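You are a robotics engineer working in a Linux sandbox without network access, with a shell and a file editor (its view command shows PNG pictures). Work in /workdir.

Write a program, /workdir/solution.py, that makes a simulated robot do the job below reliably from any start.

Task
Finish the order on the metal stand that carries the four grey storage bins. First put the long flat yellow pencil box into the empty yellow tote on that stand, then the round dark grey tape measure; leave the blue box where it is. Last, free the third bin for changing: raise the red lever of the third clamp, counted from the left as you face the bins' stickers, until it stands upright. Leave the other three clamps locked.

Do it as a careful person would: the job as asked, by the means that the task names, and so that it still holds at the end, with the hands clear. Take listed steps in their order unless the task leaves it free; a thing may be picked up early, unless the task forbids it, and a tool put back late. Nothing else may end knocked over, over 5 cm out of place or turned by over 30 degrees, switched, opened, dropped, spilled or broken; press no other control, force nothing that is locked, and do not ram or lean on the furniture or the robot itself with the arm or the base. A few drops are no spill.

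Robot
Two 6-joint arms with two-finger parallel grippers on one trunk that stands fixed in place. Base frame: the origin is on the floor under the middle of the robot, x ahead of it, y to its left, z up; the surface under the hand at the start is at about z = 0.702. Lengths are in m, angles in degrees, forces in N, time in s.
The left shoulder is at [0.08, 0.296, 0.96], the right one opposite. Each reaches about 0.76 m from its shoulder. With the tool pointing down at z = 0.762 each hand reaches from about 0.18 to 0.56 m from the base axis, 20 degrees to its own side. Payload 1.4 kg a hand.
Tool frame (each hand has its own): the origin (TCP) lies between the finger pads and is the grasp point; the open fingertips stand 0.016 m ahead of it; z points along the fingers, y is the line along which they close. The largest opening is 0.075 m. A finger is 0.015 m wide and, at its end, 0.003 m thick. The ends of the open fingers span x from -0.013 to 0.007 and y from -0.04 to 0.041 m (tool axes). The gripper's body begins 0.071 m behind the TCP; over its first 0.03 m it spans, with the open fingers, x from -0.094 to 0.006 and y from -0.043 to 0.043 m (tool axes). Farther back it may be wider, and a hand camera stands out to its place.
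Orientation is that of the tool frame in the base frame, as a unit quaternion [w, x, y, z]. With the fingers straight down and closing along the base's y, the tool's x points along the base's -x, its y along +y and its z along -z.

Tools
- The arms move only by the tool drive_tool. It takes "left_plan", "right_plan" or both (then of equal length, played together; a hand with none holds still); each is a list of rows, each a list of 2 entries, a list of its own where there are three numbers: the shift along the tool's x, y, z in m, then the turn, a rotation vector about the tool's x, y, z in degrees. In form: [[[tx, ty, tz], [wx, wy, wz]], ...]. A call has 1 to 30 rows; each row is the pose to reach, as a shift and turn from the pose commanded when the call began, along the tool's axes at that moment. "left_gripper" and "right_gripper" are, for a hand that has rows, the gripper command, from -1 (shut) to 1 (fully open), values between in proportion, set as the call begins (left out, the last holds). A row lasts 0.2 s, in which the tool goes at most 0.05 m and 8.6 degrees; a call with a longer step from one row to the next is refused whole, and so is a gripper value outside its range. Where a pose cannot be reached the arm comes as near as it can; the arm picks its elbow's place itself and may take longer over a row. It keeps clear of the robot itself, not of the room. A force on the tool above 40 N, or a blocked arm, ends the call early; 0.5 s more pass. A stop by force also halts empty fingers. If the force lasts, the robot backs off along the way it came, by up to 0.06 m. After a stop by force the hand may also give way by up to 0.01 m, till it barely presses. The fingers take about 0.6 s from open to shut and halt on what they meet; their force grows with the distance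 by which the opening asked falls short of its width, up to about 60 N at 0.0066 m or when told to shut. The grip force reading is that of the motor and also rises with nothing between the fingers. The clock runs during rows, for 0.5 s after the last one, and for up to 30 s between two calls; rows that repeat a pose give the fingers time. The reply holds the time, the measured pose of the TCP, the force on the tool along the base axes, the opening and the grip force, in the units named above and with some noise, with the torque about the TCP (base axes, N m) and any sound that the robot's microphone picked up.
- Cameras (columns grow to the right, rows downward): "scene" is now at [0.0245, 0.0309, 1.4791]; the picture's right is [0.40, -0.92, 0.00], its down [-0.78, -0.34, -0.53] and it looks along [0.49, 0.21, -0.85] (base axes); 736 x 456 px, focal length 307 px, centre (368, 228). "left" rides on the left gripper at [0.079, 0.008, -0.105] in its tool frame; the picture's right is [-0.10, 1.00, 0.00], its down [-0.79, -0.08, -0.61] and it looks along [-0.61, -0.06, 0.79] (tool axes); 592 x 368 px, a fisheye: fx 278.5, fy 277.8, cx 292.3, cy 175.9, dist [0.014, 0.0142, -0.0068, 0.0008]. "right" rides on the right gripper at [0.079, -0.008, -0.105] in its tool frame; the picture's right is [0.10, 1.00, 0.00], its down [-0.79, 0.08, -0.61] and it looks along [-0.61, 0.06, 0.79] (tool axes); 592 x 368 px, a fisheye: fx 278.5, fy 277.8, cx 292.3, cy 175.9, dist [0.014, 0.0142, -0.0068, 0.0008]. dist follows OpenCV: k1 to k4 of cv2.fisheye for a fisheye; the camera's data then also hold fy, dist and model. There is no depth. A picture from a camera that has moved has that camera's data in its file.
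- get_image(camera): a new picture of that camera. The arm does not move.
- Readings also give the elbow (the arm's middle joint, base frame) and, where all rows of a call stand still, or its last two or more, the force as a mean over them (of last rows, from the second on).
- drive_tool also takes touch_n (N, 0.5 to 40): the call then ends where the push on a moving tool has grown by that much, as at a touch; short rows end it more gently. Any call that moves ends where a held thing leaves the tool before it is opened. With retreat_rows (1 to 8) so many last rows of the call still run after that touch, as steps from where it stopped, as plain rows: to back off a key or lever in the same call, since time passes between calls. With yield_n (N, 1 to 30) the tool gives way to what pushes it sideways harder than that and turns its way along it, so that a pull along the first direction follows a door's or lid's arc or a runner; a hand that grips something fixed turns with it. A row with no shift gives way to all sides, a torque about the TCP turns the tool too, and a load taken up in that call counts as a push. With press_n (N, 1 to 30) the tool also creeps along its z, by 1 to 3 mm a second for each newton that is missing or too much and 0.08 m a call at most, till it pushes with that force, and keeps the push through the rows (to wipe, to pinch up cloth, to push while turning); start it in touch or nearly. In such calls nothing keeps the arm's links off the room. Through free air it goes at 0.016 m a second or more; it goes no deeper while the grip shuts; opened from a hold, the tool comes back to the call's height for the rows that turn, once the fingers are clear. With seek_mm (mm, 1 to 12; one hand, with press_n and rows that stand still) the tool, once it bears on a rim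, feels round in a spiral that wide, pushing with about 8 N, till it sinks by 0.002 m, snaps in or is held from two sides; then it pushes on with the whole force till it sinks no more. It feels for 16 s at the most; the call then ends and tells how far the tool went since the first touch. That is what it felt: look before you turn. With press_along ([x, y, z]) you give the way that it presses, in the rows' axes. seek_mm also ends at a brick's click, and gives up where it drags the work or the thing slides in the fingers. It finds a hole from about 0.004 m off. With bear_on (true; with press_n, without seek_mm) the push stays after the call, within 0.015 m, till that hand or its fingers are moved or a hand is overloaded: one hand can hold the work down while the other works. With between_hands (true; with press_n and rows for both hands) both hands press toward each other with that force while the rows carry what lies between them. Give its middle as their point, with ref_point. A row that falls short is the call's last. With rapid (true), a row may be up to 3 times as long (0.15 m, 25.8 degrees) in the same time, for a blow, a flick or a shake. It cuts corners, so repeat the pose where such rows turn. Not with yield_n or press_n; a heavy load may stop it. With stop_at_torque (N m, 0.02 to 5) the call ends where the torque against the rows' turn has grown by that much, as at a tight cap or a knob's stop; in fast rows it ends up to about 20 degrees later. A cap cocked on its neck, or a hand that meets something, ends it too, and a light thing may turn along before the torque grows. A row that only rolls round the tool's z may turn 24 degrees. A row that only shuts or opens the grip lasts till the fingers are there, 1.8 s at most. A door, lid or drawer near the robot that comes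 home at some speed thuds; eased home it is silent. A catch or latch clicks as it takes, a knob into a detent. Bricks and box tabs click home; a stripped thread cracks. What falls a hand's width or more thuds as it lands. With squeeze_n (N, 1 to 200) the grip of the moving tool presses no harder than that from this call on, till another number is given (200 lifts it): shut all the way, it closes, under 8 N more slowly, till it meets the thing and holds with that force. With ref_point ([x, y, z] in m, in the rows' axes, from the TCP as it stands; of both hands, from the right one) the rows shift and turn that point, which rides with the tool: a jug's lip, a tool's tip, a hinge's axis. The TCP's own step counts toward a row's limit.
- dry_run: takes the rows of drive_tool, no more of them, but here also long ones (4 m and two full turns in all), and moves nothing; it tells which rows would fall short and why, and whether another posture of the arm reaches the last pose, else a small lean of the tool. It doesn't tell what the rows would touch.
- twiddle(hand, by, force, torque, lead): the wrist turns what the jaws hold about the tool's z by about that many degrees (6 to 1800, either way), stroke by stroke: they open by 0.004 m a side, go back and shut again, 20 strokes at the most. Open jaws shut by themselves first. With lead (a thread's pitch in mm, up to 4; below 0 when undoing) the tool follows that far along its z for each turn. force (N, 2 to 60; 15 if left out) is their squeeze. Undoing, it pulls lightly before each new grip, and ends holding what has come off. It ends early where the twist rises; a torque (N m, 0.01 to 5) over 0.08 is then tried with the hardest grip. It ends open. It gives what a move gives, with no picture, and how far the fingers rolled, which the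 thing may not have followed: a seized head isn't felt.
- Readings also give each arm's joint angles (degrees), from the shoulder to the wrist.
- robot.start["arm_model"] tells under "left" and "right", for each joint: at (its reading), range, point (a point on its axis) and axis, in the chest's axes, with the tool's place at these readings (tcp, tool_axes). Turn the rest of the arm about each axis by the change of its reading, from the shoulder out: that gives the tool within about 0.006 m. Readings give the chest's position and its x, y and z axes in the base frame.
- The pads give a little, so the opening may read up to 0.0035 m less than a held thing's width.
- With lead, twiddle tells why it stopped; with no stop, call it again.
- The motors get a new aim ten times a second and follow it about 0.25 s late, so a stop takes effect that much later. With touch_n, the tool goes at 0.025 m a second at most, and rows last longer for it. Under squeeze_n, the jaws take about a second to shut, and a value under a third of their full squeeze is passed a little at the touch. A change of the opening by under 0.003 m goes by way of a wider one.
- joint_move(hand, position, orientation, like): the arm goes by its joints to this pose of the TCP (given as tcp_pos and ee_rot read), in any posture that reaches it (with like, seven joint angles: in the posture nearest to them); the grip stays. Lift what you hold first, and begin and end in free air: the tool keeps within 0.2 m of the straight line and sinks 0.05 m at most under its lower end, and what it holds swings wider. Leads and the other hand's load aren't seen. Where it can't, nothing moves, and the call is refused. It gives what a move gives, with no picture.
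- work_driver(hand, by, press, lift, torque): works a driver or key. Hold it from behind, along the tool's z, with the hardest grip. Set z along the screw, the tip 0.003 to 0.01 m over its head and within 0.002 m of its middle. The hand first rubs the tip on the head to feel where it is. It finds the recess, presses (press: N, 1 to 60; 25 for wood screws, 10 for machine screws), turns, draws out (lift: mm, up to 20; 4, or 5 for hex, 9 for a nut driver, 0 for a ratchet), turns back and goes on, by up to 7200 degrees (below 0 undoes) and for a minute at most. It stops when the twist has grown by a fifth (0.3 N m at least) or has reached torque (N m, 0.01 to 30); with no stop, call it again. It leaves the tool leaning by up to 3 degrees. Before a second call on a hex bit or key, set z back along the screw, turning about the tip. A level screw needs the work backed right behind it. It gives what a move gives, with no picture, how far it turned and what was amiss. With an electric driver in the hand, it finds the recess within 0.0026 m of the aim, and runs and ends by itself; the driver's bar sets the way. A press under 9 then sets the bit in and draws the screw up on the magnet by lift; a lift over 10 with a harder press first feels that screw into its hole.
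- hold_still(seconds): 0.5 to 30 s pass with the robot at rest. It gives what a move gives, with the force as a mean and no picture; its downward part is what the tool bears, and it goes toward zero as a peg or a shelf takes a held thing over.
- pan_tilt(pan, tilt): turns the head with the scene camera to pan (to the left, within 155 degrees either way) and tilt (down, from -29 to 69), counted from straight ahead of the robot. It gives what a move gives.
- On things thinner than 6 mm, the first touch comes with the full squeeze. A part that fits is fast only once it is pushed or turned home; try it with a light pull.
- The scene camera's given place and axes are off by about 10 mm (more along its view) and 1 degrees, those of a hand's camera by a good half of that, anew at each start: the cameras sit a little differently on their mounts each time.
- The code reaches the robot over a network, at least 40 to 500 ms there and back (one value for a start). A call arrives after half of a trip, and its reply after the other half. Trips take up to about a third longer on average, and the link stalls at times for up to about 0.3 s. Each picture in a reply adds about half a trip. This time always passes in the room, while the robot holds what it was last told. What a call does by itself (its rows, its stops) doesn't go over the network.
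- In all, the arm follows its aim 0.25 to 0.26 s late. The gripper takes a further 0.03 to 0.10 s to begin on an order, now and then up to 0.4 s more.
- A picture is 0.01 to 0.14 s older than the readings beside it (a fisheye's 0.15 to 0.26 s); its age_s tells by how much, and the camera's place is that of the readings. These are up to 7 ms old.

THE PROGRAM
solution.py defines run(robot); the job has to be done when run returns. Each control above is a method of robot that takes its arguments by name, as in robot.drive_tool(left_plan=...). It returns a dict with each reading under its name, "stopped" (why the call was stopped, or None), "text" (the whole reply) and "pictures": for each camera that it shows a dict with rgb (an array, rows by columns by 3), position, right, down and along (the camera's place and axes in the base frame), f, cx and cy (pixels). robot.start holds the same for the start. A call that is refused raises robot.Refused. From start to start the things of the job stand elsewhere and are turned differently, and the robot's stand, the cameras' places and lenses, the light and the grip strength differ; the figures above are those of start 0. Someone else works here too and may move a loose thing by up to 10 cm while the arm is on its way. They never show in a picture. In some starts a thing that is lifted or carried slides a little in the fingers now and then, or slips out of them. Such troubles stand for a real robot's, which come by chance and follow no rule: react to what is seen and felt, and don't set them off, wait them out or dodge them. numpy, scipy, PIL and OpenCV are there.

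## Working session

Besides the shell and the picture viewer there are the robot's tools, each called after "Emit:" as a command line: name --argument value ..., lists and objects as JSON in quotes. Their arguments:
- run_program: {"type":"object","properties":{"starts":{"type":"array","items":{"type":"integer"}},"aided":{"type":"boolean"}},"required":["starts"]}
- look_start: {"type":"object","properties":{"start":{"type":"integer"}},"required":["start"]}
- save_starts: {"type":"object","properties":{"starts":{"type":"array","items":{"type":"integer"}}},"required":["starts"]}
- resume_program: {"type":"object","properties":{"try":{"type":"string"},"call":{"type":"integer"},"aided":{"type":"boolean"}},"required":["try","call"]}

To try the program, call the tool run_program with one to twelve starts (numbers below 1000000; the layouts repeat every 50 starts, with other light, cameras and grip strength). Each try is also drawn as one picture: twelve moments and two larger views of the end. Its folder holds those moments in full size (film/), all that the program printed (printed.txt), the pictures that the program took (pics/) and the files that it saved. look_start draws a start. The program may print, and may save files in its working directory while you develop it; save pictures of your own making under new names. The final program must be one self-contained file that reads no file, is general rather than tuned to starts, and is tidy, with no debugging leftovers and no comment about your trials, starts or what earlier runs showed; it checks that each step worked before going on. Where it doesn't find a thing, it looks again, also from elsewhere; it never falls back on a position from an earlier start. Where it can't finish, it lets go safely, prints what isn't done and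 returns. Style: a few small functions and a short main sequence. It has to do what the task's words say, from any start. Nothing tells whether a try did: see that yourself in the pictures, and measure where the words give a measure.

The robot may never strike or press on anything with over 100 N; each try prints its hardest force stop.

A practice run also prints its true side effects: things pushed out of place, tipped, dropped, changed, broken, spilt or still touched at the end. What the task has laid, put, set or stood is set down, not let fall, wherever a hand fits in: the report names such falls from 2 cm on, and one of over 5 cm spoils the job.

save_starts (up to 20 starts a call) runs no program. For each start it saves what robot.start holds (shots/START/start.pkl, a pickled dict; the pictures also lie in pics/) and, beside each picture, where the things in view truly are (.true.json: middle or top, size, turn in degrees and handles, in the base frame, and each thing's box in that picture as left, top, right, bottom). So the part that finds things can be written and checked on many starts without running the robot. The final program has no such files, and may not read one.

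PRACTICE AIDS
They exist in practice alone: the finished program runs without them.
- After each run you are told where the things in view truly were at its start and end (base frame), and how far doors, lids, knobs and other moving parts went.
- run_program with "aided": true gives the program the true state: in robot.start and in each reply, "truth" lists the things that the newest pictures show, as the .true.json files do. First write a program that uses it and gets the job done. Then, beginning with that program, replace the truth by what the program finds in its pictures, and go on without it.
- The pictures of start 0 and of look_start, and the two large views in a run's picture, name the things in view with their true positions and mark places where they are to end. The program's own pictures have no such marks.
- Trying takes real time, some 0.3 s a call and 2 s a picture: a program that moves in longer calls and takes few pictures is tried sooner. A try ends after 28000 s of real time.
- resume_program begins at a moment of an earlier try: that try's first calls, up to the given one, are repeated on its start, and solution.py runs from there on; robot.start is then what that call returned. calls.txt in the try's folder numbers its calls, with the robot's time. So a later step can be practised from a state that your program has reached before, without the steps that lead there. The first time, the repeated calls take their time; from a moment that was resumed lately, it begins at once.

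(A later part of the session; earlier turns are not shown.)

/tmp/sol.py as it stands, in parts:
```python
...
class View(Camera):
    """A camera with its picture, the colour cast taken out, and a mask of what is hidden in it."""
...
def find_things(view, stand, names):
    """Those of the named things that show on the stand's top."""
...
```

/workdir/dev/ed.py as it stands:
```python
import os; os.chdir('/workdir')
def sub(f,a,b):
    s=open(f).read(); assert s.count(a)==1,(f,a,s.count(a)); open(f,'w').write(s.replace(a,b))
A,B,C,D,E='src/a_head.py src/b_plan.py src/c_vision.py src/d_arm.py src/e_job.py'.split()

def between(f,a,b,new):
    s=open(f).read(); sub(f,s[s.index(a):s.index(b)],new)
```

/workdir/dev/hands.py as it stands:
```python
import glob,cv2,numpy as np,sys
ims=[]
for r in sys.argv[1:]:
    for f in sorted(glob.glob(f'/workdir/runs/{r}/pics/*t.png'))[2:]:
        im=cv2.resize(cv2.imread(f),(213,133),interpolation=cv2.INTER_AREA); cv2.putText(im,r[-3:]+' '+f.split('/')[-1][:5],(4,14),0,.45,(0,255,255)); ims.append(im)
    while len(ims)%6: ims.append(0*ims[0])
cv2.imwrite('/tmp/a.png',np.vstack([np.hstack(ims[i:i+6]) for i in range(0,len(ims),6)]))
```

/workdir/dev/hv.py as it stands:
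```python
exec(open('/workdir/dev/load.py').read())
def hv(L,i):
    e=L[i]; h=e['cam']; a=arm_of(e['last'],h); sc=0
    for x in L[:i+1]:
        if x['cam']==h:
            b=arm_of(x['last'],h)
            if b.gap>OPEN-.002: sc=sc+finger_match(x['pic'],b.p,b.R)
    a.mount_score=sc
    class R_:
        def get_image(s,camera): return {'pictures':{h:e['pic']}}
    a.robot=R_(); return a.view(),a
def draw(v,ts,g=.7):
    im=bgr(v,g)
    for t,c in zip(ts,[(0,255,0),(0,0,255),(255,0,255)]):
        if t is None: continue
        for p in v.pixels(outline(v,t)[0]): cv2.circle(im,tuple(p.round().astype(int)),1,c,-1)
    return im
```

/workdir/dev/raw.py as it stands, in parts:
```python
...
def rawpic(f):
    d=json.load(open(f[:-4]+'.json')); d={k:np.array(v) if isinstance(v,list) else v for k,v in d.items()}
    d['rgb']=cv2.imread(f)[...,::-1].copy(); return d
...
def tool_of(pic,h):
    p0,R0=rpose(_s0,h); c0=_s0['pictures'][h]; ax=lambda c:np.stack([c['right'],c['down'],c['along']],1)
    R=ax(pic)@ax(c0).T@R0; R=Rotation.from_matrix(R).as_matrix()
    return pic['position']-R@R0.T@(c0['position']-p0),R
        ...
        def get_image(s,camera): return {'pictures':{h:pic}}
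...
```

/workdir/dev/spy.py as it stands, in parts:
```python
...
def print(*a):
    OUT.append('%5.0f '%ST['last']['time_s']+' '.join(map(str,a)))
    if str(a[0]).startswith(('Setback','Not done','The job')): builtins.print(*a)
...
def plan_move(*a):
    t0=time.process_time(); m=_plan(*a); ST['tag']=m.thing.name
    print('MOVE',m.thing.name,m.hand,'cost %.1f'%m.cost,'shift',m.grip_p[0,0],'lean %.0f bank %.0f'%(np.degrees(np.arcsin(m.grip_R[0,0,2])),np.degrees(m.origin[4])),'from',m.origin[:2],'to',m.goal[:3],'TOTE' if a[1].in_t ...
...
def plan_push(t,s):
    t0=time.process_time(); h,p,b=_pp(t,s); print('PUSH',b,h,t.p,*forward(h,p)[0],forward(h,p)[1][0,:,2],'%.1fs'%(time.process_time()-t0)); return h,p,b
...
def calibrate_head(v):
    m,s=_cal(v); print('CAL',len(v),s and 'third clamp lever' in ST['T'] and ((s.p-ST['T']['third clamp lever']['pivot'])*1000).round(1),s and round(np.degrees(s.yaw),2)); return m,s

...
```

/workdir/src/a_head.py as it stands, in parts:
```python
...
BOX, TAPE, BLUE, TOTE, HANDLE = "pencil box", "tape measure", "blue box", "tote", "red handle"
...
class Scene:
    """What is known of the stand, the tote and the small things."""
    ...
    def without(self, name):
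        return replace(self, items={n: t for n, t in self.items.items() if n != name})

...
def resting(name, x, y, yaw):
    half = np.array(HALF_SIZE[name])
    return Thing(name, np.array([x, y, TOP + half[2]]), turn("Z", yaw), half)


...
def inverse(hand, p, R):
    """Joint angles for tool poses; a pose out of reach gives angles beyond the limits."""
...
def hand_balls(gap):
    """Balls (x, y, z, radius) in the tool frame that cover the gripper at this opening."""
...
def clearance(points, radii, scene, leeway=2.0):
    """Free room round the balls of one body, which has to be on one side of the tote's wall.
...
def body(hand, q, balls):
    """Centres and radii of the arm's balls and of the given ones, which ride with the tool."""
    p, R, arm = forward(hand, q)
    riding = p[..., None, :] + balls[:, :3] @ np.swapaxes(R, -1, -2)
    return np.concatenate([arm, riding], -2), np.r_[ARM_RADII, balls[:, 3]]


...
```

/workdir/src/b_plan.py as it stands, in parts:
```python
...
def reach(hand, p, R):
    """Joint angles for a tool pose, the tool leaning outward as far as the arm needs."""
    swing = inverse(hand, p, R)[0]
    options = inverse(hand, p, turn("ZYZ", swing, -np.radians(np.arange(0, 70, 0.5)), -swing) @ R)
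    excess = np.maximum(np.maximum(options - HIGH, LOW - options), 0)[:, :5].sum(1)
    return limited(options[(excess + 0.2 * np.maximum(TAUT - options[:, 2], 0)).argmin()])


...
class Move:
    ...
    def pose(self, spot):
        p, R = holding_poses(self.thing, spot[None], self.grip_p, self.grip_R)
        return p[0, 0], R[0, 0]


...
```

Emit:
resume_program --try "093_start557" --call 66 --aided true

```text
start 557: the program ran to its end; ended at 99 s after 1 calls; force stops 0; side effects: none; picture: runs/094_start557/film.png
truly, at the start (base frame, m): pencil box middle [0.487, -0.16, 0.714], turned 55.0 degrees; spare tote middle [0.454, 0.273, 0.822], turned -2.0 degrees; tape measure middle [0.447, -0.024, 0.735], turned 153.0 degrees; third clamp lever middle [0.59, -0.022, 0.743], turned to -0.0 degrees (shut 0.0, open 100.0); stationery box middle [0.502, -0.32, 0.724], turned -90.0 degrees; fourth clamp lever middle [0.59, -0.506, 0.743], turned to -0.0 degrees (shut 0.0, open 100.0); third clamp plunger middle [0.697, -0.022, 0.73], slid to 0.0004 (shut -0.001, open 0.024)
truly, at the end (base frame, m): pencil box middle [0.359, -0.096, 0.714], turned -82.0 degrees; spare tote middle [0.454, 0.273, 0.822], turned -2.0 degrees; tape measure middle [0.447, -0.024, 0.735], turned 153.0 degrees; third clamp lever middle [0.59, -0.022, 0.743], turned to -0.0 degrees (shut 0.0, open 100.0); stationery box middle [0.502, -0.32, 0.724], turned -90.0 degrees; third clamp plunger middle [0.697, -0.022, 0.73], slid to 0.0004 (shut -0.001, open 0.024); third clamp tip middle [0.741, -0.022, 0.73], slid to 0.002 (shut 0.0, open 0.005)
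truly, parts that move: third clamp lever turns from 0 (shut) to 100 (open) degrees: -0 at the start, -0 to -0 on the way, -0 at the end; fourth clamp lever turns from 0 (shut) to 100 (open) degrees: -0 at the start, -0 to -0 on the way, -0 at the end; third clamp plunger slides from -1 (shut) to 24 (open) mm: 0.4 at the start, 0.4 to 0.4 on the way, 0.4 at the end; third clamp tip slides from 0 (shut) to 5 (open) mm: 2 at the start, 2 to 2 on the way, 2 at the end
{'left_tcp_pos': [0.3668, -0.0848, 0.7204], 'left_ee_rot': [0.054, 0.643, 0.763, -0.041], 'left_ft_force': [1.7, -2.4, 0.5], 'left_moment': [0.04, 0.12, 0.02], 'left_finger_gap': 0.075, 'left_grip_force': 0.0, 'left_joint angles': [52.7, 68.7, 0.0, 56.4, 47.9, 86.7, -27.4], 'left_elbow': [0.2208, 0.0884, 1.0563]} None
[{'name': 'pencil box', 'centre': [0.359, -0.096, 0.714], 'size': [0.18, 0.06, 0.025], 'yaw': -82.0, 'tilt': 0, 'foot_top_z': [0.702, 0.727]}]
```

Emit:
resume_program --try "093_start557" --call 92 --aided true

```text
start 557: the program ran to its end; ended at 146 s after 1 calls; force stops 0; side effects: pencil box broken; picture: runs/095_start557/film.png
truly, at the start (base frame, m): pencil box middle [0.487, -0.16, 0.714], turned 55.0 degrees; spare tote middle [0.454, 0.273, 0.822], turned -2.0 degrees; tape measure middle [0.447, -0.024, 0.735], turned 153.0 degrees; third clamp lever middle [0.59, -0.022, 0.743], turned to -0.0 degrees (shut 0.0, open 100.0); stationery box middle [0.502, -0.32, 0.724], turned -90.0 degrees; fourth clamp lever middle [0.59, -0.506, 0.743], turned to -0.0 degrees (shut 0.0, open 100.0); third clamp plunger middle [0.697, -0.022, 0.73], slid to 0.0004 (shut -0.001, open 0.024)
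truly, at the end (base frame, m): pencil box middle [0.358, -0.094, 0.714], turned -82.0 degrees; spare tote middle [0.454, 0.273, 0.822], turned -2.0 degrees; tape measure middle [0.447, -0.024, 0.735], turned 153.0 degrees; third clamp lever middle [0.59, -0.022, 0.743], turned to -0.0 degrees (shut 0.0, open 100.0); stationery box middle [0.502, -0.32, 0.724], turned -90.0 degrees; third clamp plunger middle [0.697, -0.022, 0.73], slid to 0.0004 (shut -0.001, open 0.024); third clamp tip middle [0.741, -0.022, 0.73], slid to 0.002 (shut 0.0, open 0.005)
truly, parts that move: third clamp lever turns from 0 (shut) to 100 (open) degrees: -0 at the start, -0 to -0 on the way, -0 at the end; fourth clamp lever turns from 0 (shut) to 100 (open) degrees: -0 at the start, -0 to -0 on the way, -0 at the end; third clamp plunger slides from -1 (shut) to 24 (open) mm: 0.4 at the start, 0.4 to 0.4 on the way, 0.4 at the end; third clamp tip slides from 0 (shut) to 5 (open) mm: 2 at the start, 2 to 2 on the way, 2 at the end
{'left_tcp_pos': [0.3675, -0.0989, 0.7182], 'left_ee_rot': [0.095, 0.638, 0.76, -0.079], 'left_ft_force': [-3.0, 4.6, 8.6], 'left_mean force': [-3.01, 4.61, 8.82], 'left_moment': [-0.05, 0.2, -0.04], 'left_finger_gap': 0.075, 'left_grip_force': 0.0, 'left_joint angles': [52.5, 65.6, 0.0, 63.2, 38.5, 83.5, -26.9], 'left_elbow': [0.2192, 0.0921, 1.0702]} None
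[{'name': 'pencil box', 'centre': [0.358, -0.094, 0.714], 'size': [0.18, 0.06, 0.025], 'yaw': -82.0, 'tilt': 0, 'foot_top_z': [0.702, 0.727]}]
```

Emit:
resume_program --try "093_start557" --call 67 --aided true

```text
start 557: the program ran to its end; ended at 100 s after 1 calls; force stops 0; side effects: pencil box is still touched; picture: runs/096_start557/film.png
truly, at the start (base frame, m): pencil box middle [0.487, -0.16, 0.714], turned 55.0 degrees; spare tote middle [0.454, 0.273, 0.822], turned -2.0 degrees; tape measure middle [0.447, -0.024, 0.735], turned 153.0 degrees; third clamp lever middle [0.59, -0.022, 0.743], turned to -0.0 degrees (shut 0.0, open 100.0); stationery box middle [0.502, -0.32, 0.724], turned -90.0 degrees; fourth clamp lever middle [0.59, -0.506, 0.743], turned to -0.0 degrees (shut 0.0, open 100.0); third clamp plunger middle [0.697, -0.022, 0.73], slid to 0.0004 (shut -0.001, open 0.024)
truly, at the end (base frame, m): pencil box middle [0.36, -0.096, 0.714], turned -82.0 degrees; spare tote middle [0.454, 0.273, 0.822], turned -2.0 degrees; tape measure middle [0.447, -0.024, 0.735], turned 153.0 degrees; third clamp lever middle [0.59, -0.022, 0.743], turned to -0.0 degrees (shut 0.0, open 100.0); stationery box middle [0.502, -0.32, 0.724], turned -90.0 degrees; third clamp plunger middle [0.697, -0.022, 0.73], slid to 0.0004 (shut -0.001, open 0.024); third clamp tip middle [0.741, -0.022, 0.73], slid to 0.002 (shut 0.0, open 0.005)
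truly, parts that move: third clamp lever turns from 0 (shut) to 100 (open) degrees: -0 at the start, -0 to -0 on the way, -0 at the end; fourth clamp lever turns from 0 (shut) to 100 (open) degrees: -0 at the start, -0 to -0 on the way, -0 at the end; third clamp plunger slides from -1 (shut) to 24 (open) mm: 0.4 at the start, 0.4 to 0.4 on the way, 0.4 at the end; third clamp tip slides from 0 (shut) to 5 (open) mm: 2 at the start, 2 to 2 on the way, 2 at the end
{'left_tcp_pos': [0.3664, -0.085, 0.7201], 'left_ee_rot': [0.053, 0.643, 0.763, -0.042], 'left_ft_force': [5.2, -7.2, 1.0], 'left_mean force': [1.25, -1.6, 1.65], 'left_moment': [0.03, 0.16, 0.08], 'left_finger_gap': 0.0592, 'left_grip_force': 24.6, 'left_joint angles': [52.7, 68.8, 0.0, 56.2, 48.0, 86.5, -27.4], 'left_elbow': [0.2201, 0.0892, 1.0552]} None
[{'name': 'pencil box', 'centre': [0.36, -0.096, 0.714], 'size': [0.18, 0.06, 0.025], 'yaw': -82.0, 'tilt': 0, 'foot_top_z': [0.702, 0.727]}]
```

Emit:
resume_program --try "093_start557" --call 89 --aided true

```text
start 557: the program ran to its end; ended at 142 s after 1 calls; force stops 0; side effects: pencil box broken; picture: runs/097_start557/film.png
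truly, at the start (base frame, m): pencil box middle [0.487, -0.16, 0.714], turned 55.0 degrees; spare tote middle [0.454, 0.273, 0.822], turned -2.0 degrees; tape measure middle [0.447, -0.024, 0.735], turned 153.0 degrees; third clamp lever middle [0.59, -0.022, 0.743], turned to -0.0 degrees (shut 0.0, open 100.0); stationery box middle [0.502, -0.32, 0.724], turned -90.0 degrees; fourth clamp lever middle [0.59, -0.506, 0.743], turned to -0.0 degrees (shut 0.0, open 100.0); third clamp plunger middle [0.697, -0.022, 0.73], slid to 0.0004 (shut -0.001, open 0.024)
truly, at the end (base frame, m): pencil box middle [0.358, -0.094, 0.714], turned -82.0 degrees; spare tote middle [0.454, 0.273, 0.822], turned -2.0 degrees; tape measure middle [0.447, -0.024, 0.735], turned 153.0 degrees; third clamp lever middle [0.59, -0.022, 0.743], turned to -0.0 degrees (shut 0.0, open 100.0); stationery box middle [0.502, -0.32, 0.724], turned -90.0 degrees; third clamp plunger middle [0.697, -0.022, 0.73], slid to 0.0004 (shut -0.001, open 0.024); third clamp tip middle [0.741, -0.022, 0.73], slid to 0.002 (shut 0.0, open 0.005)
truly, parts that move: third clamp lever turns from 0 (shut) to 100 (open) degrees: -0 at the start, -0 to -0 on the way, -0 at the end; fourth clamp lever turns from 0 (shut) to 100 (open) degrees: -0 at the start, -0 to -0 on the way, -0 at the end; third clamp plunger slides from -1 (shut) to 24 (open) mm: 0.4 at the start, 0.4 to 0.4 on the way, 0.4 at the end; third clamp tip slides from 0 (shut) to 5 (open) mm: 2 at the start, 2 to 2 on the way, 2 at the end
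{'left_tcp_pos': [0.366, -0.0962, 0.7253], 'left_ee_rot': [0.091, 0.638, 0.761, -0.077], 'left_ft_force': [-3.4, 4.5, 0.3], 'left_moment': [-0.02, -0.05, -0.01], 'left_finger_gap': 0.075, 'left_grip_force': 0.0, 'left_joint angles': [52.5, 64.6, 0.0, 63.6, 39.7, 83.7, -26.8], 'left_elbow': [0.2168, 0.0954, 1.0733]} None
[{'name': 'pencil box', 'centre': [0.358, -0.094, 0.714], 'size': [0.18, 0.06, 0.025], 'yaw': -82.0, 'tilt': 0, 'foot_top_z': [0.702, 0.727]}]
```

Emit:
resume_program --try "093_start557" --call 68 --aided true

```text
start 557: the program ran to its end; ended at 101 s after 1 calls; force stops 0; side effects: pencil box broken; pencil box is still touched; picture: runs/098_start557/film.png
truly, at the start (base frame, m): pencil box middle [0.487, -0.16, 0.714], turned 55.0 degrees; spare tote middle [0.454, 0.273, 0.822], turned -2.0 degrees; tape measure middle [0.447, -0.024, 0.735], turned 153.0 degrees; third clamp lever middle [0.59, -0.022, 0.743], turned to -0.0 degrees (shut 0.0, open 100.0); stationery box middle [0.502, -0.32, 0.724], turned -90.0 degrees; fourth clamp lever middle [0.59, -0.506, 0.743], turned to -0.0 degrees (shut 0.0, open 100.0); third clamp plunger middle [0.697, -0.022, 0.73], slid to 0.0004 (shut -0.001, open 0.024)
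truly, at the end (base frame, m): pencil box middle [0.358, -0.094, 0.716], turned -82.0 degrees; spare tote middle [0.454, 0.273, 0.822], turned -2.0 degrees; tape measure middle [0.447, -0.024, 0.735], turned 153.0 degrees; third clamp lever middle [0.59, -0.022, 0.743], turned to -0.0 degrees (shut 0.0, open 100.0); stationery box middle [0.502, -0.32, 0.724], turned -90.0 degrees; third clamp plunger middle [0.697, -0.022, 0.73], slid to 0.0004 (shut -0.001, open 0.024); third clamp tip middle [0.741, -0.022, 0.73], slid to 0.002 (shut 0.0, open 0.005)
truly, parts that move: third clamp lever turns from 0 (shut) to 100 (open) degrees: -0 at the start, -0 to -0 on the way, -0 at the end; fourth clamp lever turns from 0 (shut) to 100 (open) degrees: -0 at the start, -0 to -0 on the way, -0 at the end; third clamp plunger slides from -1 (shut) to 24 (open) mm: 0.4 at the start, 0.4 to 0.4 on the way, 0.4 at the end; third clamp tip slides from 0 (shut) to 5 (open) mm: 2 at the start, 2 to 2 on the way, 2 at the end
{'left_tcp_pos': [0.3636, -0.082, 0.7239], 'left_ee_rot': [0.046, 0.644, 0.763, -0.041], 'left_ft_force': [-4.8, 6.2, 0.6], 'left_moment': [0.0, 0.05, -0.04], 'left_finger_gap': 0.0536, 'left_grip_force': 25.3, 'left_joint angles': [52.7, 68.3, 0.0, 56.3, 49.3, 86.6, -27.4], 'left_elbow': [0.2214, 0.0893, 1.0582]} stopped in row 4 (left hand): the held thing left the tool; the commanded pose is now the measured one
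[{'name': 'pencil box', 'centre': [0.358, -0.094, 0.716], 'size': [0.18, 0.06, 0.025], 'yaw': -82.0, 'tilt': 2, 'foot_top_z': [0.702, 0.73]}]
```

```bash
cd /workdir && cat > solution.py <<'EOF'
def run(robot):
    Z=[[0,0,0],[0,0,0]]
    out=[]
    for n in (16,20,22,24,25,26,27,28,29,30,32,34,36,38,40,44,48):
        r=robot.drive_tool(left_plan=[Z]*8,left_gripper=-1,squeeze_n=n)
        out.append(f"{n}:{r['left_finger_gap']}/{r['left_grip_force']}")
        ex=[l for l in r['text'].split('\n') if 'sound' in l or 'heard' in l]
        if ex: out.append(str(ex))
    print(*out)
EOF
grep -l "broken" runs/*/printed.txt 2>/dev/null | head; ls dev | tr '\n' ' '
```

```text
aided_job.py e1.py e2.py e3.py ed.py exp_base.py extra.py feas.py feas2.py feas3.py hands.py hv.py kin.py lever_job.py lever_job2.py lever_job3.py lever_job4.py lever_job5.py lever_job6.py load.py loops.py lv.py m1.png m2.png m3.png mont.py mounts.pkl moved.py park_job.py picks.py probe.py raw.py regress.py show.py solution_018.py solution_032.py solution_040.py solution_043.py solution_057.py solution_067.py solution_073.py solution_079.py solution_090.py solution_093.py spy.py stress.py summ.py t1.py t10.py t11.py t12.py t13.py t14.py t15.py t16.py t17.py t2.py t20.py t21.py t22.py t23.py t24.py t25.py t26.py t27.py t28.py t3.py t4.py t40.py t41.py t42.py t43.py t44.py t45.py t46.py t47.py t48.py t49.py t5.py t50.py t6.py t7.py t8.py t9.py top.py z.png 
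```

Emit:
resume_program --try "093_start557" --call 66

```text
start 557: the program ran to its end; ended at 137 s after 17 calls; force stops 0; side effects: pencil box broken; pencil box is still touched; picture: runs/099_start557/film.png
truly, at the start (base frame, m): pencil box middle [0.487, -0.16, 0.714], turned 55.0 degrees; spare tote middle [0.454, 0.273, 0.822], turned -2.0 degrees; tape measure middle [0.447, -0.024, 0.735], turned 153.0 degrees; third clamp lever middle [0.59, -0.022, 0.743], turned to -0.0 degrees (shut 0.0, open 100.0); stationery box middle [0.502, -0.32, 0.724], turned -90.0 degrees; fourth clamp lever middle [0.59, -0.506, 0.743], turned to -0.0 degrees (shut 0.0, open 100.0); third clamp plunger middle [0.697, -0.022, 0.73], slid to 0.0004 (shut -0.001, open 0.024)
truly, at the end (base frame, m): pencil box middle [0.36, -0.096, 0.715], turned -82.0 degrees; spare tote middle [0.454, 0.273, 0.822], turned -2.0 degrees; tape measure middle [0.447, -0.024, 0.735], turned 153.0 degrees; third clamp lever middle [0.59, -0.022, 0.743], turned to -0.0 degrees (shut 0.0, open 100.0); stationery box middle [0.502, -0.32, 0.724], turned -90.0 degrees; third clamp plunger middle [0.697, -0.022, 0.73], slid to 0.0004 (shut -0.001, open 0.024); third clamp tip middle [0.741, -0.022, 0.73], slid to 0.002 (shut 0.0, open 0.005)
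truly, parts that move: third clamp lever turns from 0 (shut) to 100 (open) degrees: -0 at the start, -0 to -0 on the way, -0 at the end; fourth clamp lever turns from 0 (shut) to 100 (open) degrees: -0 at the start, -0 to -0 on the way, -0 at the end; third clamp plunger slides from -1 (shut) to 24 (open) mm: 0.4 at the start, 0.4 to 0.4 on the way, 0.4 at the end; third clamp tip slides from 0 (shut) to 5 (open) mm: 2 at the start, 2 to 2 on the way, 2 at the end
16:0.0597/14.4 20:0.0594/20.2 22:0.0594/19.3 24:0.0528/24.5 ['heard: crack'] 25:0.0528/24.5 26:0.0528/23.9 27:0.0528/24.3 28:0.0528/24.0 29:0.0532/30.0 30:0.0532/30.2 32:0.0532/30.2 34:0.0532/30.1 36:0.0532/30.6 38:0.0532/30.1 40:0.0532/30.1 44:0.0527/40.5 48:0.0528/50.8
```

```bash
cd /workdir && for f in $(ls -d runs/*/ | awk -F_ '!s[$1]++'); do echo -n "$f "; grep -h "^SQUEEZE" $f/solution.py | cut -c1-60 || true; echo; done | grep SQUEEZE | awk '{k=$0; sub(/^[^ ]* /,"",k); if(k!=p) print; p=k}'; grep -l "squeeze_n=n" runs/*/solution.py; grep -rl "crack" runs/*/out.txt runs/*/printed.txt 2>/dev/null
```

```text
runs/006_start1/ SQUEEZE = 40  # N
runs/037_start102/ SQUEEZE = {BOX: 20, TAPE: 30}  # N; the box is of card
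runs/038_start144/ SQUEEZE = {BOX: 24, TAPE: 40}  # N; the box is of card
runs/035_start41/solution.py
runs/036_start41/solution.py
runs/099_start557/solution.py
runs/035_start41/printed.txt
runs/036_start41/printed.txt
runs/099_start557/printed.txtgrep: runs/002_start1//solution.py: No such file or directory
```

```bash
cd /workdir && for r in 035_start41 036_start41; do tail -25 runs/$r/solution.py; cat runs/$r/printed.txt | cut -c1-200; done; ls -d runs/037* runs/038*; cat runs/037*/printed.txt; echo; cat runs/038*/printed.txt
```

```text
def show(tag,r):
    ex=[l for l in r['text'].split('\n') if not l.startswith(('left_','right_','chest','head','time_s','taken'))]
    print(tag,r['right_tcp_pos'],r['right_ft_force'],r['right_finger_gap'],r['right_grip_force'],ex)
def run(robot):
    show('start',robot.start)
    if robot.start['right_finger_gap']<.07: return
    for n in (10,15,20,25,30,35,40,45,50,55,60):
        r=robot.drive_tool(right_plan=[[[0,0,0],[0,0,0]]]*3,right_gripper=-1,squeeze_n=n); show(n,r)
        if r['right_finger_gap']<.054: break
start [0.3984, -0.2128, 0.7182] [-2.5, 0.0, 4.0] 0.0475 38.0 ["right joints allow a turn about the tool's z of: [130.0, -110.0]", 'heard: crack']
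def show(tag,r):
    ex=[l for l in r['text'].split('\n') if not l.startswith(('left_','right_','chest','head','time_s','taken'))]
    print(tag,r['right_tcp_pos'],r['right_ft_force'],r['right_finger_gap'],r['right_grip_force'],ex)
def run(robot):
    show('start',robot.start)
    if robot.start['right_finger_gap']<.07: return
    for n in (10,15,20,25,30,35,40,45,50,55,60):
        r=robot.drive_tool(right_plan=[[[0,0,0],[0,0,0]]]*3,right_gripper=-1,squeeze_n=n); show(n,r)
        if r['right_finger_gap']<.054: break
start [0.398, -0.2141, 0.7182] [-1.3, -0.1, 5.6] 0.0749 0.0 ["right joints allow a turn about the tool's z of: [130.0, -110.0]"]
10 [0.3981, -0.2134, 0.7179] [-0.3, 0.6, 4.1] 0.0593 12.7 ["right joints allow a turn about the tool's z of: [130.0, -110.0]"]
15 [0.3982, -0.2134, 0.7179] [-1.5, 0.5, 4.5] 0.0593 12.1 ["right joints allow a turn about the tool's z of: [130.0, -110.0]"]
20 [0.3981, -0.2132, 0.718] [-0.1, -0.6, 2.8] 0.0591 16.2 ["right joints allow a turn about the tool's z of: [130.0, -110.0]"]
25 [0.3981, -0.213, 0.7179] [-0.9, -0.8, 3.9] 0.0589 21.5 ["right joints allow a turn about the tool's z of: [130.0, -110.0]"]
30 [0.3981, -0.2129, 0.718] [-0.4, -0.6, 3.0] 0.0585 27.9 ["right joints allow a turn about the tool's z of: [130.0, -110.0]"]
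35 [0.3981, -0.2129, 0.7179] [0.0, -1.2, 5.2] 0.0583 33.9 ["right joints allow a turn about the tool's z of: [130.0, -110.0]"]
40 [0.3981, -0.2129, 0.7179] [-0.9, -1.5, 4.9] 0.0583 33.4 ["right joints allow a turn about the tool's z of: [130.0, -110.0]"]
45 [0.3982, -0.2129, 0.7179] [-0.2, -0.4, 4.7] 0.0583 33.4 ["right joints allow a turn about the tool's z of: [130.0, -110.0]"]
50 [0.3982, -0.2129, 0.718] [0.4, -0.1, 3.3] 0.0571 39.2 ["right joints allow a turn about the tool's z of: [130.0, -110.0]"]
55 [0.3983, -0.2129, 0.7179] [0.1, -0.9, 3.7] 0.0531 49.3 ["right joints allow a turn about the tool's z of: [130.0, -110.0]", 'heard: crack']
runs/037_start102
runs/037_start144
runs/037_start41
runs/037_start44
runs/037_start46
runs/037_start94
runs/038_start144
runs/038_start41
runs/038_start44
runs/038_start94
The job is done.
Setback: the row of clamps is not in sight
Setback: the row of clamps is not in sight
Setback: the row of clamps is not in sight
Not done: find the stand's clamps; put the pencil box into the tote; put the tape measure into the tote; raise the third clamp's lever
The job is done.
Setback: the row of clamps is not in sight
Setback: the row of clamps is not in sight
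Setback: the row of clamps is not in sight
Not done: find the stand's clamps; put the pencil box into the tote; put the tape measure into the tote; raise the third clamp's lever
Setback: the fingers did not get round the pencil box
Setback: the tape measure slipped out of the fingers
Setback: the fingers did not get round the tape measure
Setback: the tape measure does not show where it was set down
The job is done.
Setback: the row of clamps is not in sight
Setback: the row of clamps is not in sight
Setback: the row of clamps is not in sight
Not done: find the stand's clamps; put the pencil box into the tote; put the tape measure into the tote; raise the third clamp's lever

Traceback (most recent call last):
  File "solution.py", line 1420, in run
    _run1(real)
    ~~~~~^^^^^^
  File "solution.py", line 1410, in run
    try: _run(Spy(real))
         ~~~~^^^^^^^^^^^
  File "solution.py", line 1323, in run
    while steps and steps[0][1]():
                    ~~~~~~~~~~~^^
  File "solution.py", line 1320, in <lambda>
    (f"put the {BOX} into the tote", lambda: attempt(pack, job, BOX, TAPE, tries=20)),
                                             ~~~~~~~^^^^^^^^^^^^^^^^^^^^^^^^^^^^^^^^
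  File "solution.py", line 1082, in attempt
    if step(*arguments):
       ~~~~^^^^^^^^^^^^
  File "solution.py", line 1270, in pack
    survey(job)
    ~~~~~~^^^^^
  File "solution.py", line 1152, in survey
    park_arms(job)
    ~~~~~~~~~^^^^^
  File "solution.py", line 1106, in park_arms
    arm.park(job.scene)
    ~~~~~~~~^^^^^^^^^^^
  File "solution.py", line 1019, in park
    self.travel(rest, scene)
    ~~~~~~~~~~~^^^^^^^^^^^^^
  File "solution.py", line 966, in travel
    self.drive(route(self.hand, self.aim, goal, self.balls(), scene))
               ~~~~~^^^^^^^^^^^^^^^^^^^^^^^^^^^^^^^^^^^^^^^^^^^^^^^^
  File "solution.py", line 361, in route
    paths.append(relax(hand, paths[-1], balls, scene))
                 ~~~~~^^^^^^^^^^^^^^^^^^^^^^^^^^^^^^^
  File "solution.py", line 346, in relax
    best = minimize(cost, path[1:-1].ravel() / unit, jac=True, method="L-BFGS-B",
  File "solution.py", line 340, in cost
    lack = np.maximum(ROOM + 0.01 - travel_room(hand, q + NUDGES[:, None], balls, scene), 0)
                                    ~~~~~~~~~~~^^^^^^^^^^^^^^^^^^^^^^^^^^^^^^^^^^^^^^^^^
  File "solution.py", line 329, in travel_room
    return np.minimum(clearance(points, radii, scene), 1.5 * (points[..., 2] - radii - TOP))
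                      ~~~~~~~~~^^^^^^^^^^^^^^^^^^^^^^
  File "solution.py", line 253, in clearance
    wall, over = outside_tote(points, scene.tote), z - 2 * scene.tote.half[2]
                 ~~~~~~~~~~~~^^^^^^^^^^^^^^^^^^^^
  File "solution.py", line 242, in outside_tote
    inset = np.clip(1 - (points[..., 2:] - TOP) / (2 * tote.half[2]), 0, 1) * TOTE_TAPER
                                                       ^^^^^^^^^
AttributeError: 'NoneType' object has no attribute 'half'
The job is done.
Traceback (most recent call last):
  File "solution.py", line 1420, in run
    _run1(real)
    ~~~~~^^^^^^
  File "solution.py", line 1410, in run
    try: _run(Spy(real))
         ~~~~^^^^^^^^^^^
  File "solution.py", line 1323, in run
    while steps and steps[0][1]():
                    ~~~~~~~~~~~^^
  File "solution.py", line 1320, in <lambda>
    (f"put the {BOX} into the tote", lambda: attempt(pack, job, BOX, TAPE, tries=20)),
                                             ~~~~~~~^^^^^^^^^^^^^^^^^^^^^^^^^^^^^^^^
  File "solution.py", line 1082, in attempt
    if step(*arguments):
       ~~~~^^^^^^^^^^^^
  File "solution.py", line 1270, in pack
    survey(job)
    ~~~~~~^^^^^
  File "solution.py", line 1152, in survey
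    park_arms(job)
    ~~~~~~~~~^^^^^
  File "solution.py", line 1106, in park_arms
    arm.park(job.scene)
    ~~~~~~~~^^^^^^^^^^^
  File "solution.py", line 1019, in park
    self.travel(rest, scene)
    ~~~~~~~~~~~^^^^^^^^^^^^^
  File "solution.py", line 966, in travel
    self.drive(route(self.hand, self.aim, goal, self.balls(), scene))
               ~~~~~^^^^^^^^^^^^^^^^^^^^^^^^^^^^^^^^^^^^^^^^^^^^^^^^
  File "solution.py", line 361, in route
    paths.append(relax(hand, paths[-1], balls, scene))
                 ~~~~~^^^^^^^^^^^^^^^^^^^^^^^^^^^^^^^
  File "solution.py", line 346, in relax
    best = minimize(cost, path[1:-1].ravel() / unit, jac=True, method="L-BFGS-B",
  File "solution.py", line 340, in cost
    lack = np.maximum(ROOM + 0.01 - travel_room(hand, q + NUDGES[:, None], balls, scene), 0)
                                    ~~~~~~~~~~~^^^^^^^^^^^^^^^^^^^^^^^^^^^^^^^^^^^^^^^^^
  File "solution.py", line 329, in travel_room
    return np.minimum(clearance(points, radii, scene), 1.5 * (points[..., 2] - radii - TOP))
                      ~~~~~~~~~^^^^^^^^^^^^^^^^^^^^^^
  File "solution.py", line 253, in clearance
    wall, over = outside_tote(points, scene.tote), z - 2 * scene.tote.half[2]
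                 ~~~~~~~~~~~~^^^^^^^^^^^^^^^^^^^^
  File "solution.py", line 242, in outside_tote
    inset = np.clip(1 - (points[..., 2:] - TOP) / (2 * tote.half[2]), 0, 1) * TOTE_TAPER
                                                       ^^^^^^^^^
AttributeError: 'NoneType' object has no attribute 'half'
Traceback (most recent call last):
  File "solution.py", line 1420, in run
    _run1(real)
    ~~~~~^^^^^^
  File "solution.py", line 1410, in run
    try: _run(Spy(real))
         ~~~~^^^^^^^^^^^
  File "solution.py", line 1323, in run
    while steps and steps[0][1]():
                    ~~~~~~~~~~~^^
  File "solution.py", line 1320, in <lambda>
    (f"put the {BOX} into the tote", lambda: attempt(pack, job, BOX, TAPE, tries=20)),
                                             ~~~~~~~^^^^^^^^^^^^^^^^^^^^^^^^^^^^^^^^
  File "solution.py", line 1082, in attempt
    if step(*arguments):
       ~~~~^^^^^^^^^^^^
  File "solution.py", line 1270, in pack
    survey(job)
    ~~~~~~^^^^^
  File "solution.py", line 1152, in survey
    park_arms(job)
    ~~~~~~~~~^^^^^
  File "solution.py", line 1106, in park_arms
    arm.park(job.scene)
    ~~~~~~~~^^^^^^^^^^^
  File "solution.py", line 1019, in park
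    self.travel(rest, scene)
    ~~~~~~~~~~~^^^^^^^^^^^^^
  File "solution.py", line 966, in travel
    self.drive(route(self.hand, self.aim, goal, self.balls(), scene))
               ~~~~~^^^^^^^^^^^^^^^^^^^^^^^^^^^^^^^^^^^^^^^^^^^^^^^^
  File "solution.py", line 361, in route
    paths.append(relax(hand, paths[-1], balls, scene))
                 ~~~~~^^^^^^^^^^^^^^^^^^^^^^^^^^^^^^^
  File "solution.py", line 346, in relax
    best = minimize(cost, path[1:-1].ravel() / unit, jac=True, method="L-BFGS-B",
  File "solution.py", line 340, in cost
    lack = np.maximum(ROOM + 0.01 - travel_room(hand, q + NUDGES[:, None], balls, scene), 0)
                                    ~~~~~~~~~~~^^^^^^^^^^^^^^^^^^^^^^^^^^^^^^^^^^^^^^^^^
  File "solution.py", line 329, in travel_room
    return np.minimum(clearance(points, radii, scene), 1.5 * (points[..., 2] - radii - TOP))
                      ~~~~~~~~~^^^^^^^^^^^^^^^^^^^^^^
  File "solution.py", line 253, in clearance
    wall, over = outside_tote(points, scene.tote), z - 2 * scene.tote.half[2]
                 ~~~~~~~~~~~~^^^^^^^^^^^^^^^^^^^^
  File "solution.py", line 242, in outside_tote
    inset = np.clip(1 - (points[..., 2:] - TOP) / (2 * tote.half[2]), 0, 1) * TOTE_TAPER
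                                                       ^^^^^^^^^
AttributeError: 'NoneType' object has no attribute 'half'
```

```bash
cd /workdir && cat > solution.py <<'EOF'
import numpy as np
def run(robot):
    Z=[[0,0,0],[0,0,0]]
    def mv(v,n=6,**k): return robot.drive_tool(left_plan=[[(np.array(v)*(i+1)/n).tolist(),[0,0,0]] for i in range(n)],**k)
    def show(tag,r):
        t=[t for t in robot.get_image(camera='left')['truth'] if t['name']=='pencil box'][0]
        print(tag,r['left_finger_gap'],r['left_grip_force'],(np.array(t['centre'])-r['left_tcp_pos']).round(3),t['tilt'],r['stopped'],'crack' in r['text'])
    mv([0.03,0,-0.002])
    for n in (16,12,8,5):
        show(f'grip {n}',robot.drive_tool(left_plan=[Z],left_gripper=-1,squeeze_n=n))
        show(' up',mv([0,0,-0.07]))
        for i in range(2): mv([0,0,-0.06],2); mv([0,0,0.06],2)
        show(' shaken',robot.hold_still(seconds=15))
        mv([0,0,0.07])
        robot.drive_tool(left_plan=[Z],left_gripper=1)
EOF
```

```text
(no output)
```

Emit:
resume_program --try "093_start557" --call 66 --aided true

```text
start 557: the program ran to its end; ended at 205 s after 49 calls; force stops 0; side effects: none; picture: runs/100_start557/film.png
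truly, at the start (base frame, m): pencil box middle [0.487, -0.16, 0.714], turned 55.0 degrees; spare tote middle [0.454, 0.273, 0.822], turned -2.0 degrees; tape measure middle [0.447, -0.024, 0.735], turned 153.0 degrees; third clamp lever middle [0.59, -0.022, 0.743], turned to -0.0 degrees (shut 0.0, open 100.0); stationery box middle [0.502, -0.32, 0.724], turned -90.0 degrees; fourth clamp lever middle [0.59, -0.506, 0.743], turned to -0.0 degrees (shut 0.0, open 100.0); third clamp plunger middle [0.697, -0.022, 0.73], slid to 0.0004 (shut -0.001, open 0.024)
truly, at the end (base frame, m): pencil box middle [0.357, -0.057, 0.714], turned -83.0 degrees; spare tote middle [0.454, 0.273, 0.822], turned -2.0 degrees; tape measure middle [0.447, -0.024, 0.735], turned 153.0 degrees; third clamp lever middle [0.59, -0.022, 0.743], turned to -0.0 degrees (shut 0.0, open 100.0); stationery box middle [0.502, -0.32, 0.724], turned -90.0 degrees; third clamp plunger middle [0.697, -0.022, 0.73], slid to 0.0004 (shut -0.001, open 0.024); third clamp tip middle [0.741, -0.022, 0.73], slid to 0.002 (shut 0.0, open 0.005)
truly, parts that move: third clamp lever turns from 0 (shut) to 100 (open) degrees: -0 at the start, -0 to -0 on the way, -0 at the end; fourth clamp lever turns from 0 (shut) to 100 (open) degrees: -0 at the start, -0 to -0 on the way, -0 at the end; third clamp plunger slides from -1 (shut) to 24 (open) mm: 0.4 at the start, 0.4 to 0.4 on the way, 0.4 at the end; third clamp tip slides from 0 (shut) to 5 (open) mm: 2 at the start, 2 to 2 on the way, 2 at the end
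grip 16 0.06 14.9 [-0.005 -0.02  -0.005] 0 None False
 up 0.0598 13.4 [-0.005 -0.019 -0.006] 2 None False
 shaken 0.0598 13.3 [-0.005 -0.019 -0.005] 1 None False
grip 12 0.0597 12.0 [-0.003 -0.016 -0.005] 0 None False
 up 0.0597 10.6 [-0.005 -0.017 -0.006] 1 None False
 shaken 0.0596 11.6 [-0.004 -0.016 -0.004] 1 None False
grip 8 0.0601 11.1 [-0.003 -0.013 -0.005] 0 None False
 up 0.0601 10.6 [-0.006 -0.014 -0.006] 1 None False
 shaken 0.0601 10.6 [-0.005 -0.014 -0.005] 0 None False
grip 5 0.0607 5.3 [-0.003 -0.009 -0.006] 0 None False
 up 0.0607 5.7 [-0.005 -0.009 -0.006] 1 None False
 shaken 0.0607 5.5 [-0.004 -0.009 -0.006] 0 None False
```

```bash
cd /workdir && python - <<'EOF'
exec(open('/workdir/dev/ed.py').read())
sub(A,"SQUEEZE = {BOX: 24, TAPE: 40}","SQUEEZE = {BOX: 15, TAPE: 40}")
EOF
cat src/[a-e]_*.py > solution.py; cat runs/093_start562/printed.txt; python dev/hands.py 093_start562
```

```text
Setback: the tape measure slipped out of the fingers
Setback: the pencil box slipped out of the fingers
Setback: the fingers did not get round the tape measure
The job is done.
```

View /workdir/runs/093_start562/film.png

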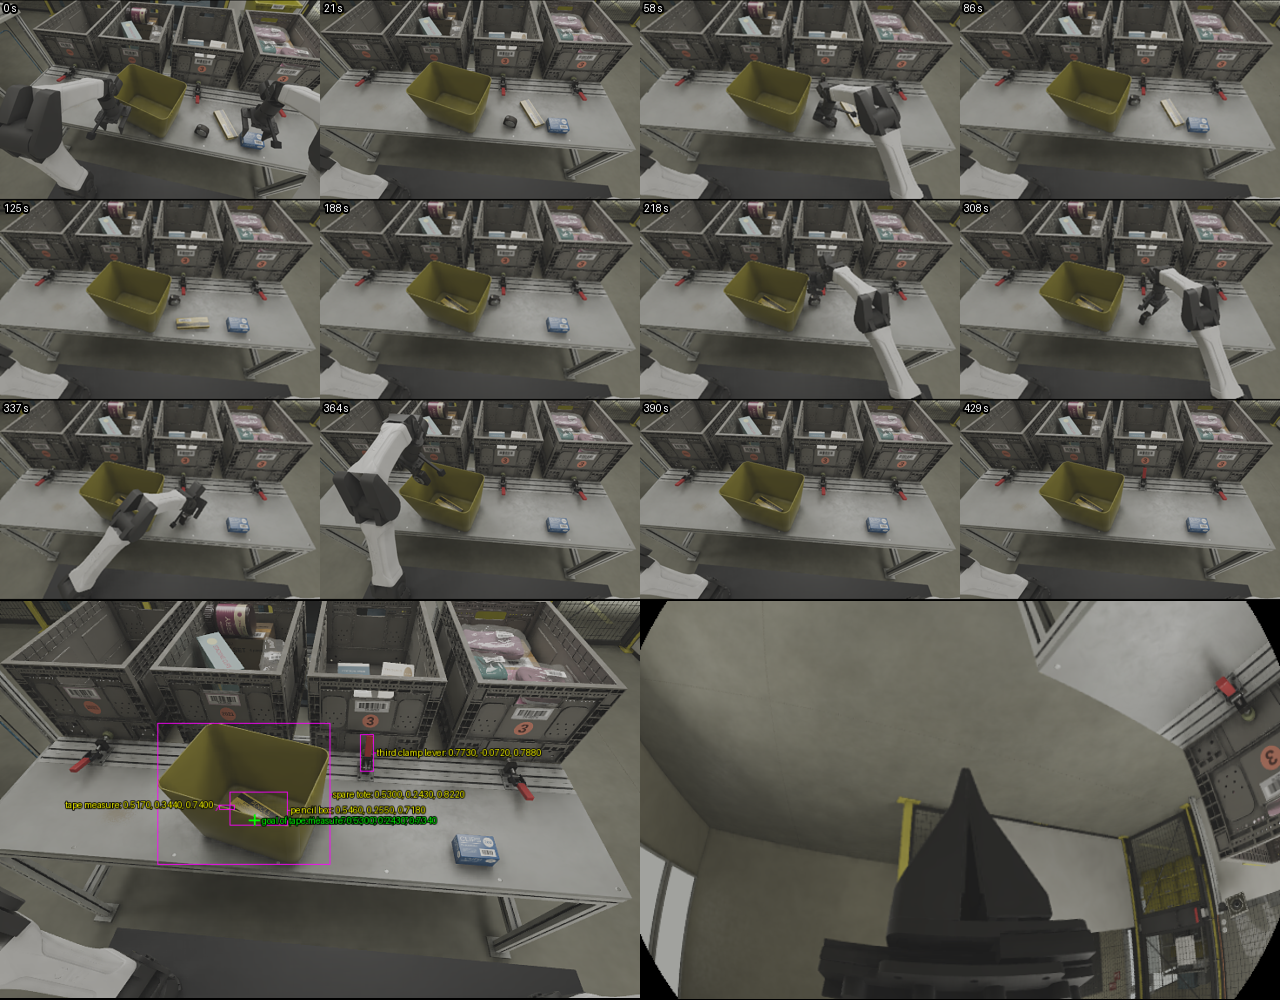

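View /tmp/a.png

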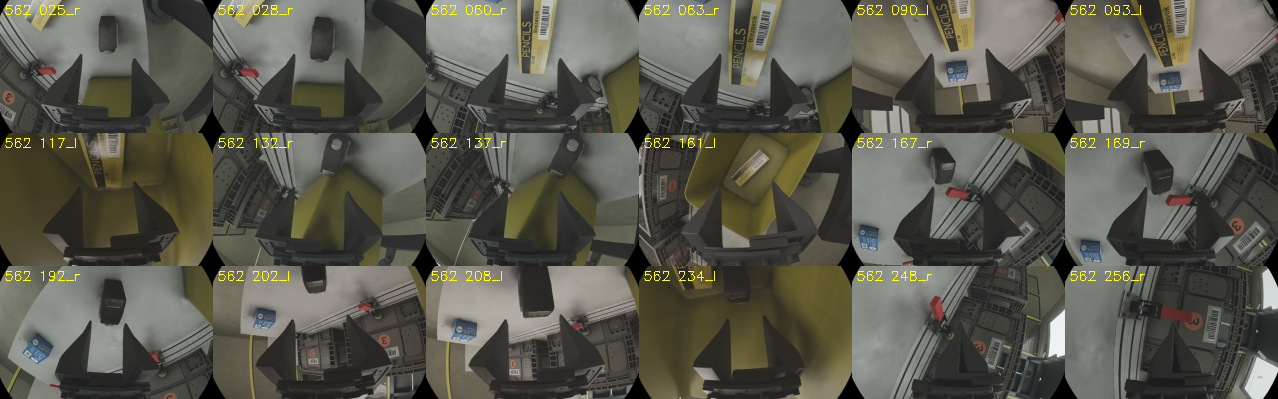

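```bash
cd /workdir && awk '$2>180 && $2<260' runs/093_start562/calls.txt | tr '\n' ';'; cat dev/t23.py; cat dev/raw.py; ls runs/093_start562/pics | grep png | tr '\n' ' '
```

```text
96 181.0 s drive_tool;97 181.3 s get_image;98 187.7 s drive_tool;99 188.7 s joint_move;100 190.0 s pan_tilt;101 190.3 s get_image;102 191.9 s pan_tilt;103 192.2 s get_image;104 194.2 s pan_tilt;105 194.5 s get_image;106 196.1 s pan_tilt;107 196.3 s get_image;108 199.9 s drive_tool;109 206.9 s drive_tool;110 207.2 s get_image;111 210.1 s drive_tool;112 211.8 s drive_tool;113 213.4 s drive_tool;114 214.4 s drive_tool;115 214.7 s get_image;116 216.1 s drive_tool;117 217.1 s drive_tool;118 218.1 s drive_tool;119 219.1 s drive_tool;120 220.1 s drive_tool;121 221.1 s drive_tool;122 222.2 s drive_tool;123 223.2 s drive_tool;124 225.4 s drive_tool;125 227.1 s drive_tool;126 228.0 s drive_tool;127 230.9 s drive_tool;128 238.0 s drive_tool;129 239.0 s joint_move;130 240.3 s pan_tilt;131 240.6 s get_image;132 242.2 s pan_tilt;133 242.5 s get_image;134 245.1 s pan_tilt;135 245.5 s get_image;136 250.8 s drive_tool;137 251.1 s get_image;138 256.0 s drive_tool;139 257.0 s joint_move;exec(open('/workdir/dev/raw.py').read())
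import sys,glob
d=sys.argv[1]+'/pics/'
fs=sorted(glob.glob(d+'*_scene.png'))
views=[View(rawpic(f)) for f in fs[1:7]]
m,stand=calibrate_head(views)
for f in fs[7:int(sys.argv[2]) if len(sys.argv)>2 else None]:
    v=View(rawpic(f),m); ts=find_things(v,stand,[TOTE,BLUE,BOX,TAPE])
    print(f[-13:-10],*[f'{n[:4]} {t.p[:2]} {np.degrees(t.yaw):.0f}{"*"*int(t.tipped)} ({t.share:.1f})' for n,t in ts.items()])
exec(open('/workdir/dev/hv.py').read())
import os
def rawpic(f):
    d=json.load(open(f[:-4]+'.json')); d={k:np.array(v) if isinstance(v,list) else v for k,v in d.items()}
    d['rgb']=cv2.imread(f)[...,::-1].copy(); return d
_s0=start(0)
def tool_of(pic,h):
    p0,R0=rpose(_s0,h); c0=_s0['pictures'][h]; ax=lambda c:np.stack([c['right'],c['down'],c['along']],1)
    R=ax(pic)@ax(c0).T@R0; R=Rotation.from_matrix(R).as_matrix()
    return pic['position']-R@R0.T@(c0['position']-p0),R
def rawarm(pic,h,score,gap=OPEN):
    a=Arm.__new__(Arm); a.hand=h; a.load=None; a.p,a.R=tool_of(pic,h); a.gap=gap; a.mount_score=score; a.q=inverse(h,a.p,a.R)
    class R_:
        def get_image(s,camera): return {'pictures':{h:pic}}
    a.robot=R_(); return a
000_left.png 000_right.png 000_scene.png 008_scene.png 010_scene.png 012_scene.png 014_scene.png 016_scene.png 018_scene.png 020_scene.png 025_right.png 028_right.png 046_scene.png 055_scene.png 060_right.png 063_right.png 075_scene.png 085_scene.png 090_left.png 093_left.png 102_scene.png 105_scene.png 117_left.png 122_scene.png 124_scene.png 126_scene.png 128_scene.png 132_right.png 137_right.png 155_scene.png 157_scene.png 159_scene.png 161_left.png 167_right.png 169_right.png 179_scene.png 192_right.png 196_scene.png 198_scene.png 202_left.png 208_left.png 220_scene.png 223_scene.png 234_left.png 239_scene.png 241_scene.png 243_scene.png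 245_scene.png 248_right.png 256_right.png 
```

```bash
cd /workdir && python dev/t23.py runs/093_start562 22 | tail -9; cat > /tmp/t.py <<'EOF'
exec(open('/workdir/dev/raw.py').read())
import glob
d='/workdir/runs/093_start562/pics/'
fs=sorted(glob.glob(d+'*_scene.png'))
m,stand=calibrate_head([View(rawpic(f)) for f in fs[1:7]])
ts=find_things(View(rawpic(d+'128_scene.png'),m),stand,[TOTE,BLUE,TAPE])
sc=Scene(stand,ts.pop(TOTE),ts)
sc.items[BOX]=resting(BOX,0.546,0.225,np.radians(50))
mv=plan_move(TAPE,sc,None)
print(mv.hand,mv.cost,mv.origin,mv.goal,mv.thing.p,np.degrees(mv.thing.yaw))
p,R=mv.pose(mv.origin); rest=sc.without(TAPE)
for lift in (0,.03,.05,.09):
    q=reach(mv.hand,p+lift*Z,R); pts,rad=body(mv.hand,q,hand_balls(OPEN)); c=clearance(pts,rad,rest); print(lift,np.degrees(q).round(),c.min().round(3),c.argmin(),np.sort(c)[:5].round(3),np.argsort(c)[:5])
for n in ('132','137'):
    pic=rawpic(d+n+'_right.png'); q=inverse('right',*tool_of(pic,'right')); pts,rad=body('right',q,hand_balls(OPEN)); c=clearance(pts,rad,rest); print(n,tool_of(pic,'right')[0],np.degrees(q).round(),np.sort(c)[:5].round(3),np.argsort(c)[:5])
print(p)
print(plan_push(mv.thing,sc))
EOF
python /tmp/t.py
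```

```text
105 tote [0.53  0.208] -17 (0.5) blue [ 0.469 -0.369] -89 (0.9) tape [ 0.6   -0.018] -66 (0.7)
122 tote [0.53  0.209] -17 (0.6) blue [ 0.469 -0.369] -89 (0.9) tape [ 0.604 -0.017] -82 (0.8)
124 tote [0.53  0.209] -17 (0.6) blue [ 0.469 -0.369] -89 (0.9) tape [ 0.604 -0.017] -82 (0.8)
126 tote [0.53  0.209] -17 (0.6) blue [ 0.469 -0.369] -89 (0.9) tape [ 0.604 -0.018] -83 (0.8)
128 tote [0.53  0.209] -17 (0.6) blue [ 0.469 -0.369] -89 (0.9) tape [ 0.604 -0.018] -83 (0.8)
155 tote [0.527 0.241] -14 (0.6) blue [ 0.469 -0.369] -89 (0.9) tape [ 0.601 -0.032] -58 (0.9)
157 tote [0.527 0.241] -14 (0.6) blue [ 0.469 -0.369] -89 (0.9) tape [ 0.601 -0.032] -58 (0.9)
159 tote [0.526 0.239] -14 (0.5) blue [ 0.469 -0.369] -89 (0.8) tape [ 0.601 -0.032] -60 (0.9)
179 tote [0.527 0.241] -14 (0.6) tape [ 0.642 -0.076] -68 (0.5)
right 13.79243707461843 [ 0.604 -0.018  0.702  1.693 -0.314  2.041] [ 0.5   -0.095  0.702  5.934  0.     6.225] [ 0.604 -0.018  0.736] -83.01367592705537
0 [ 23.  72.  50.  30.  29. -72.] 0.012 12 [0.012 0.019 0.025 0.038 0.039] [12 16 21 20 11]
0.03 [ 23.  69.  49.  34.  29. -72.] 0.009 12 [0.009 0.015 0.022 0.035 0.036] [12 16 21 20 11]
0.05 [ 23.  68.  48.  37.  29. -72.] 0.007 12 [0.007 0.013 0.02  0.033 0.034] [12 16 21 20 11]
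0.09 [ 23.  65.  44.  44.  29. -72.] 0.002 12 [0.002 0.008 0.017 0.029 0.029] [12 16 21 20 11]
132 [ 0.602 -0.023  0.84 ] [ 23.  64.  43.  45.  28. -72.] [0.007 0.014 0.02  0.033 0.034] [12 16 21 20 11]
137 [ 0.619 -0.005  0.838] [ 23.  69.  37.  44.  31. -78.] [-0.004  0.009  0.012  0.02   0.023] [12 16 21 20 11]
[ 0.602 -0.018  0.74 ]
['right', array([[0.4  , 1.065, 1.102, 0.367, 0.071, 0.946],
       [0.363, 0.811, 1.598, 0.128, 0.092, 0.915]]), True]
```

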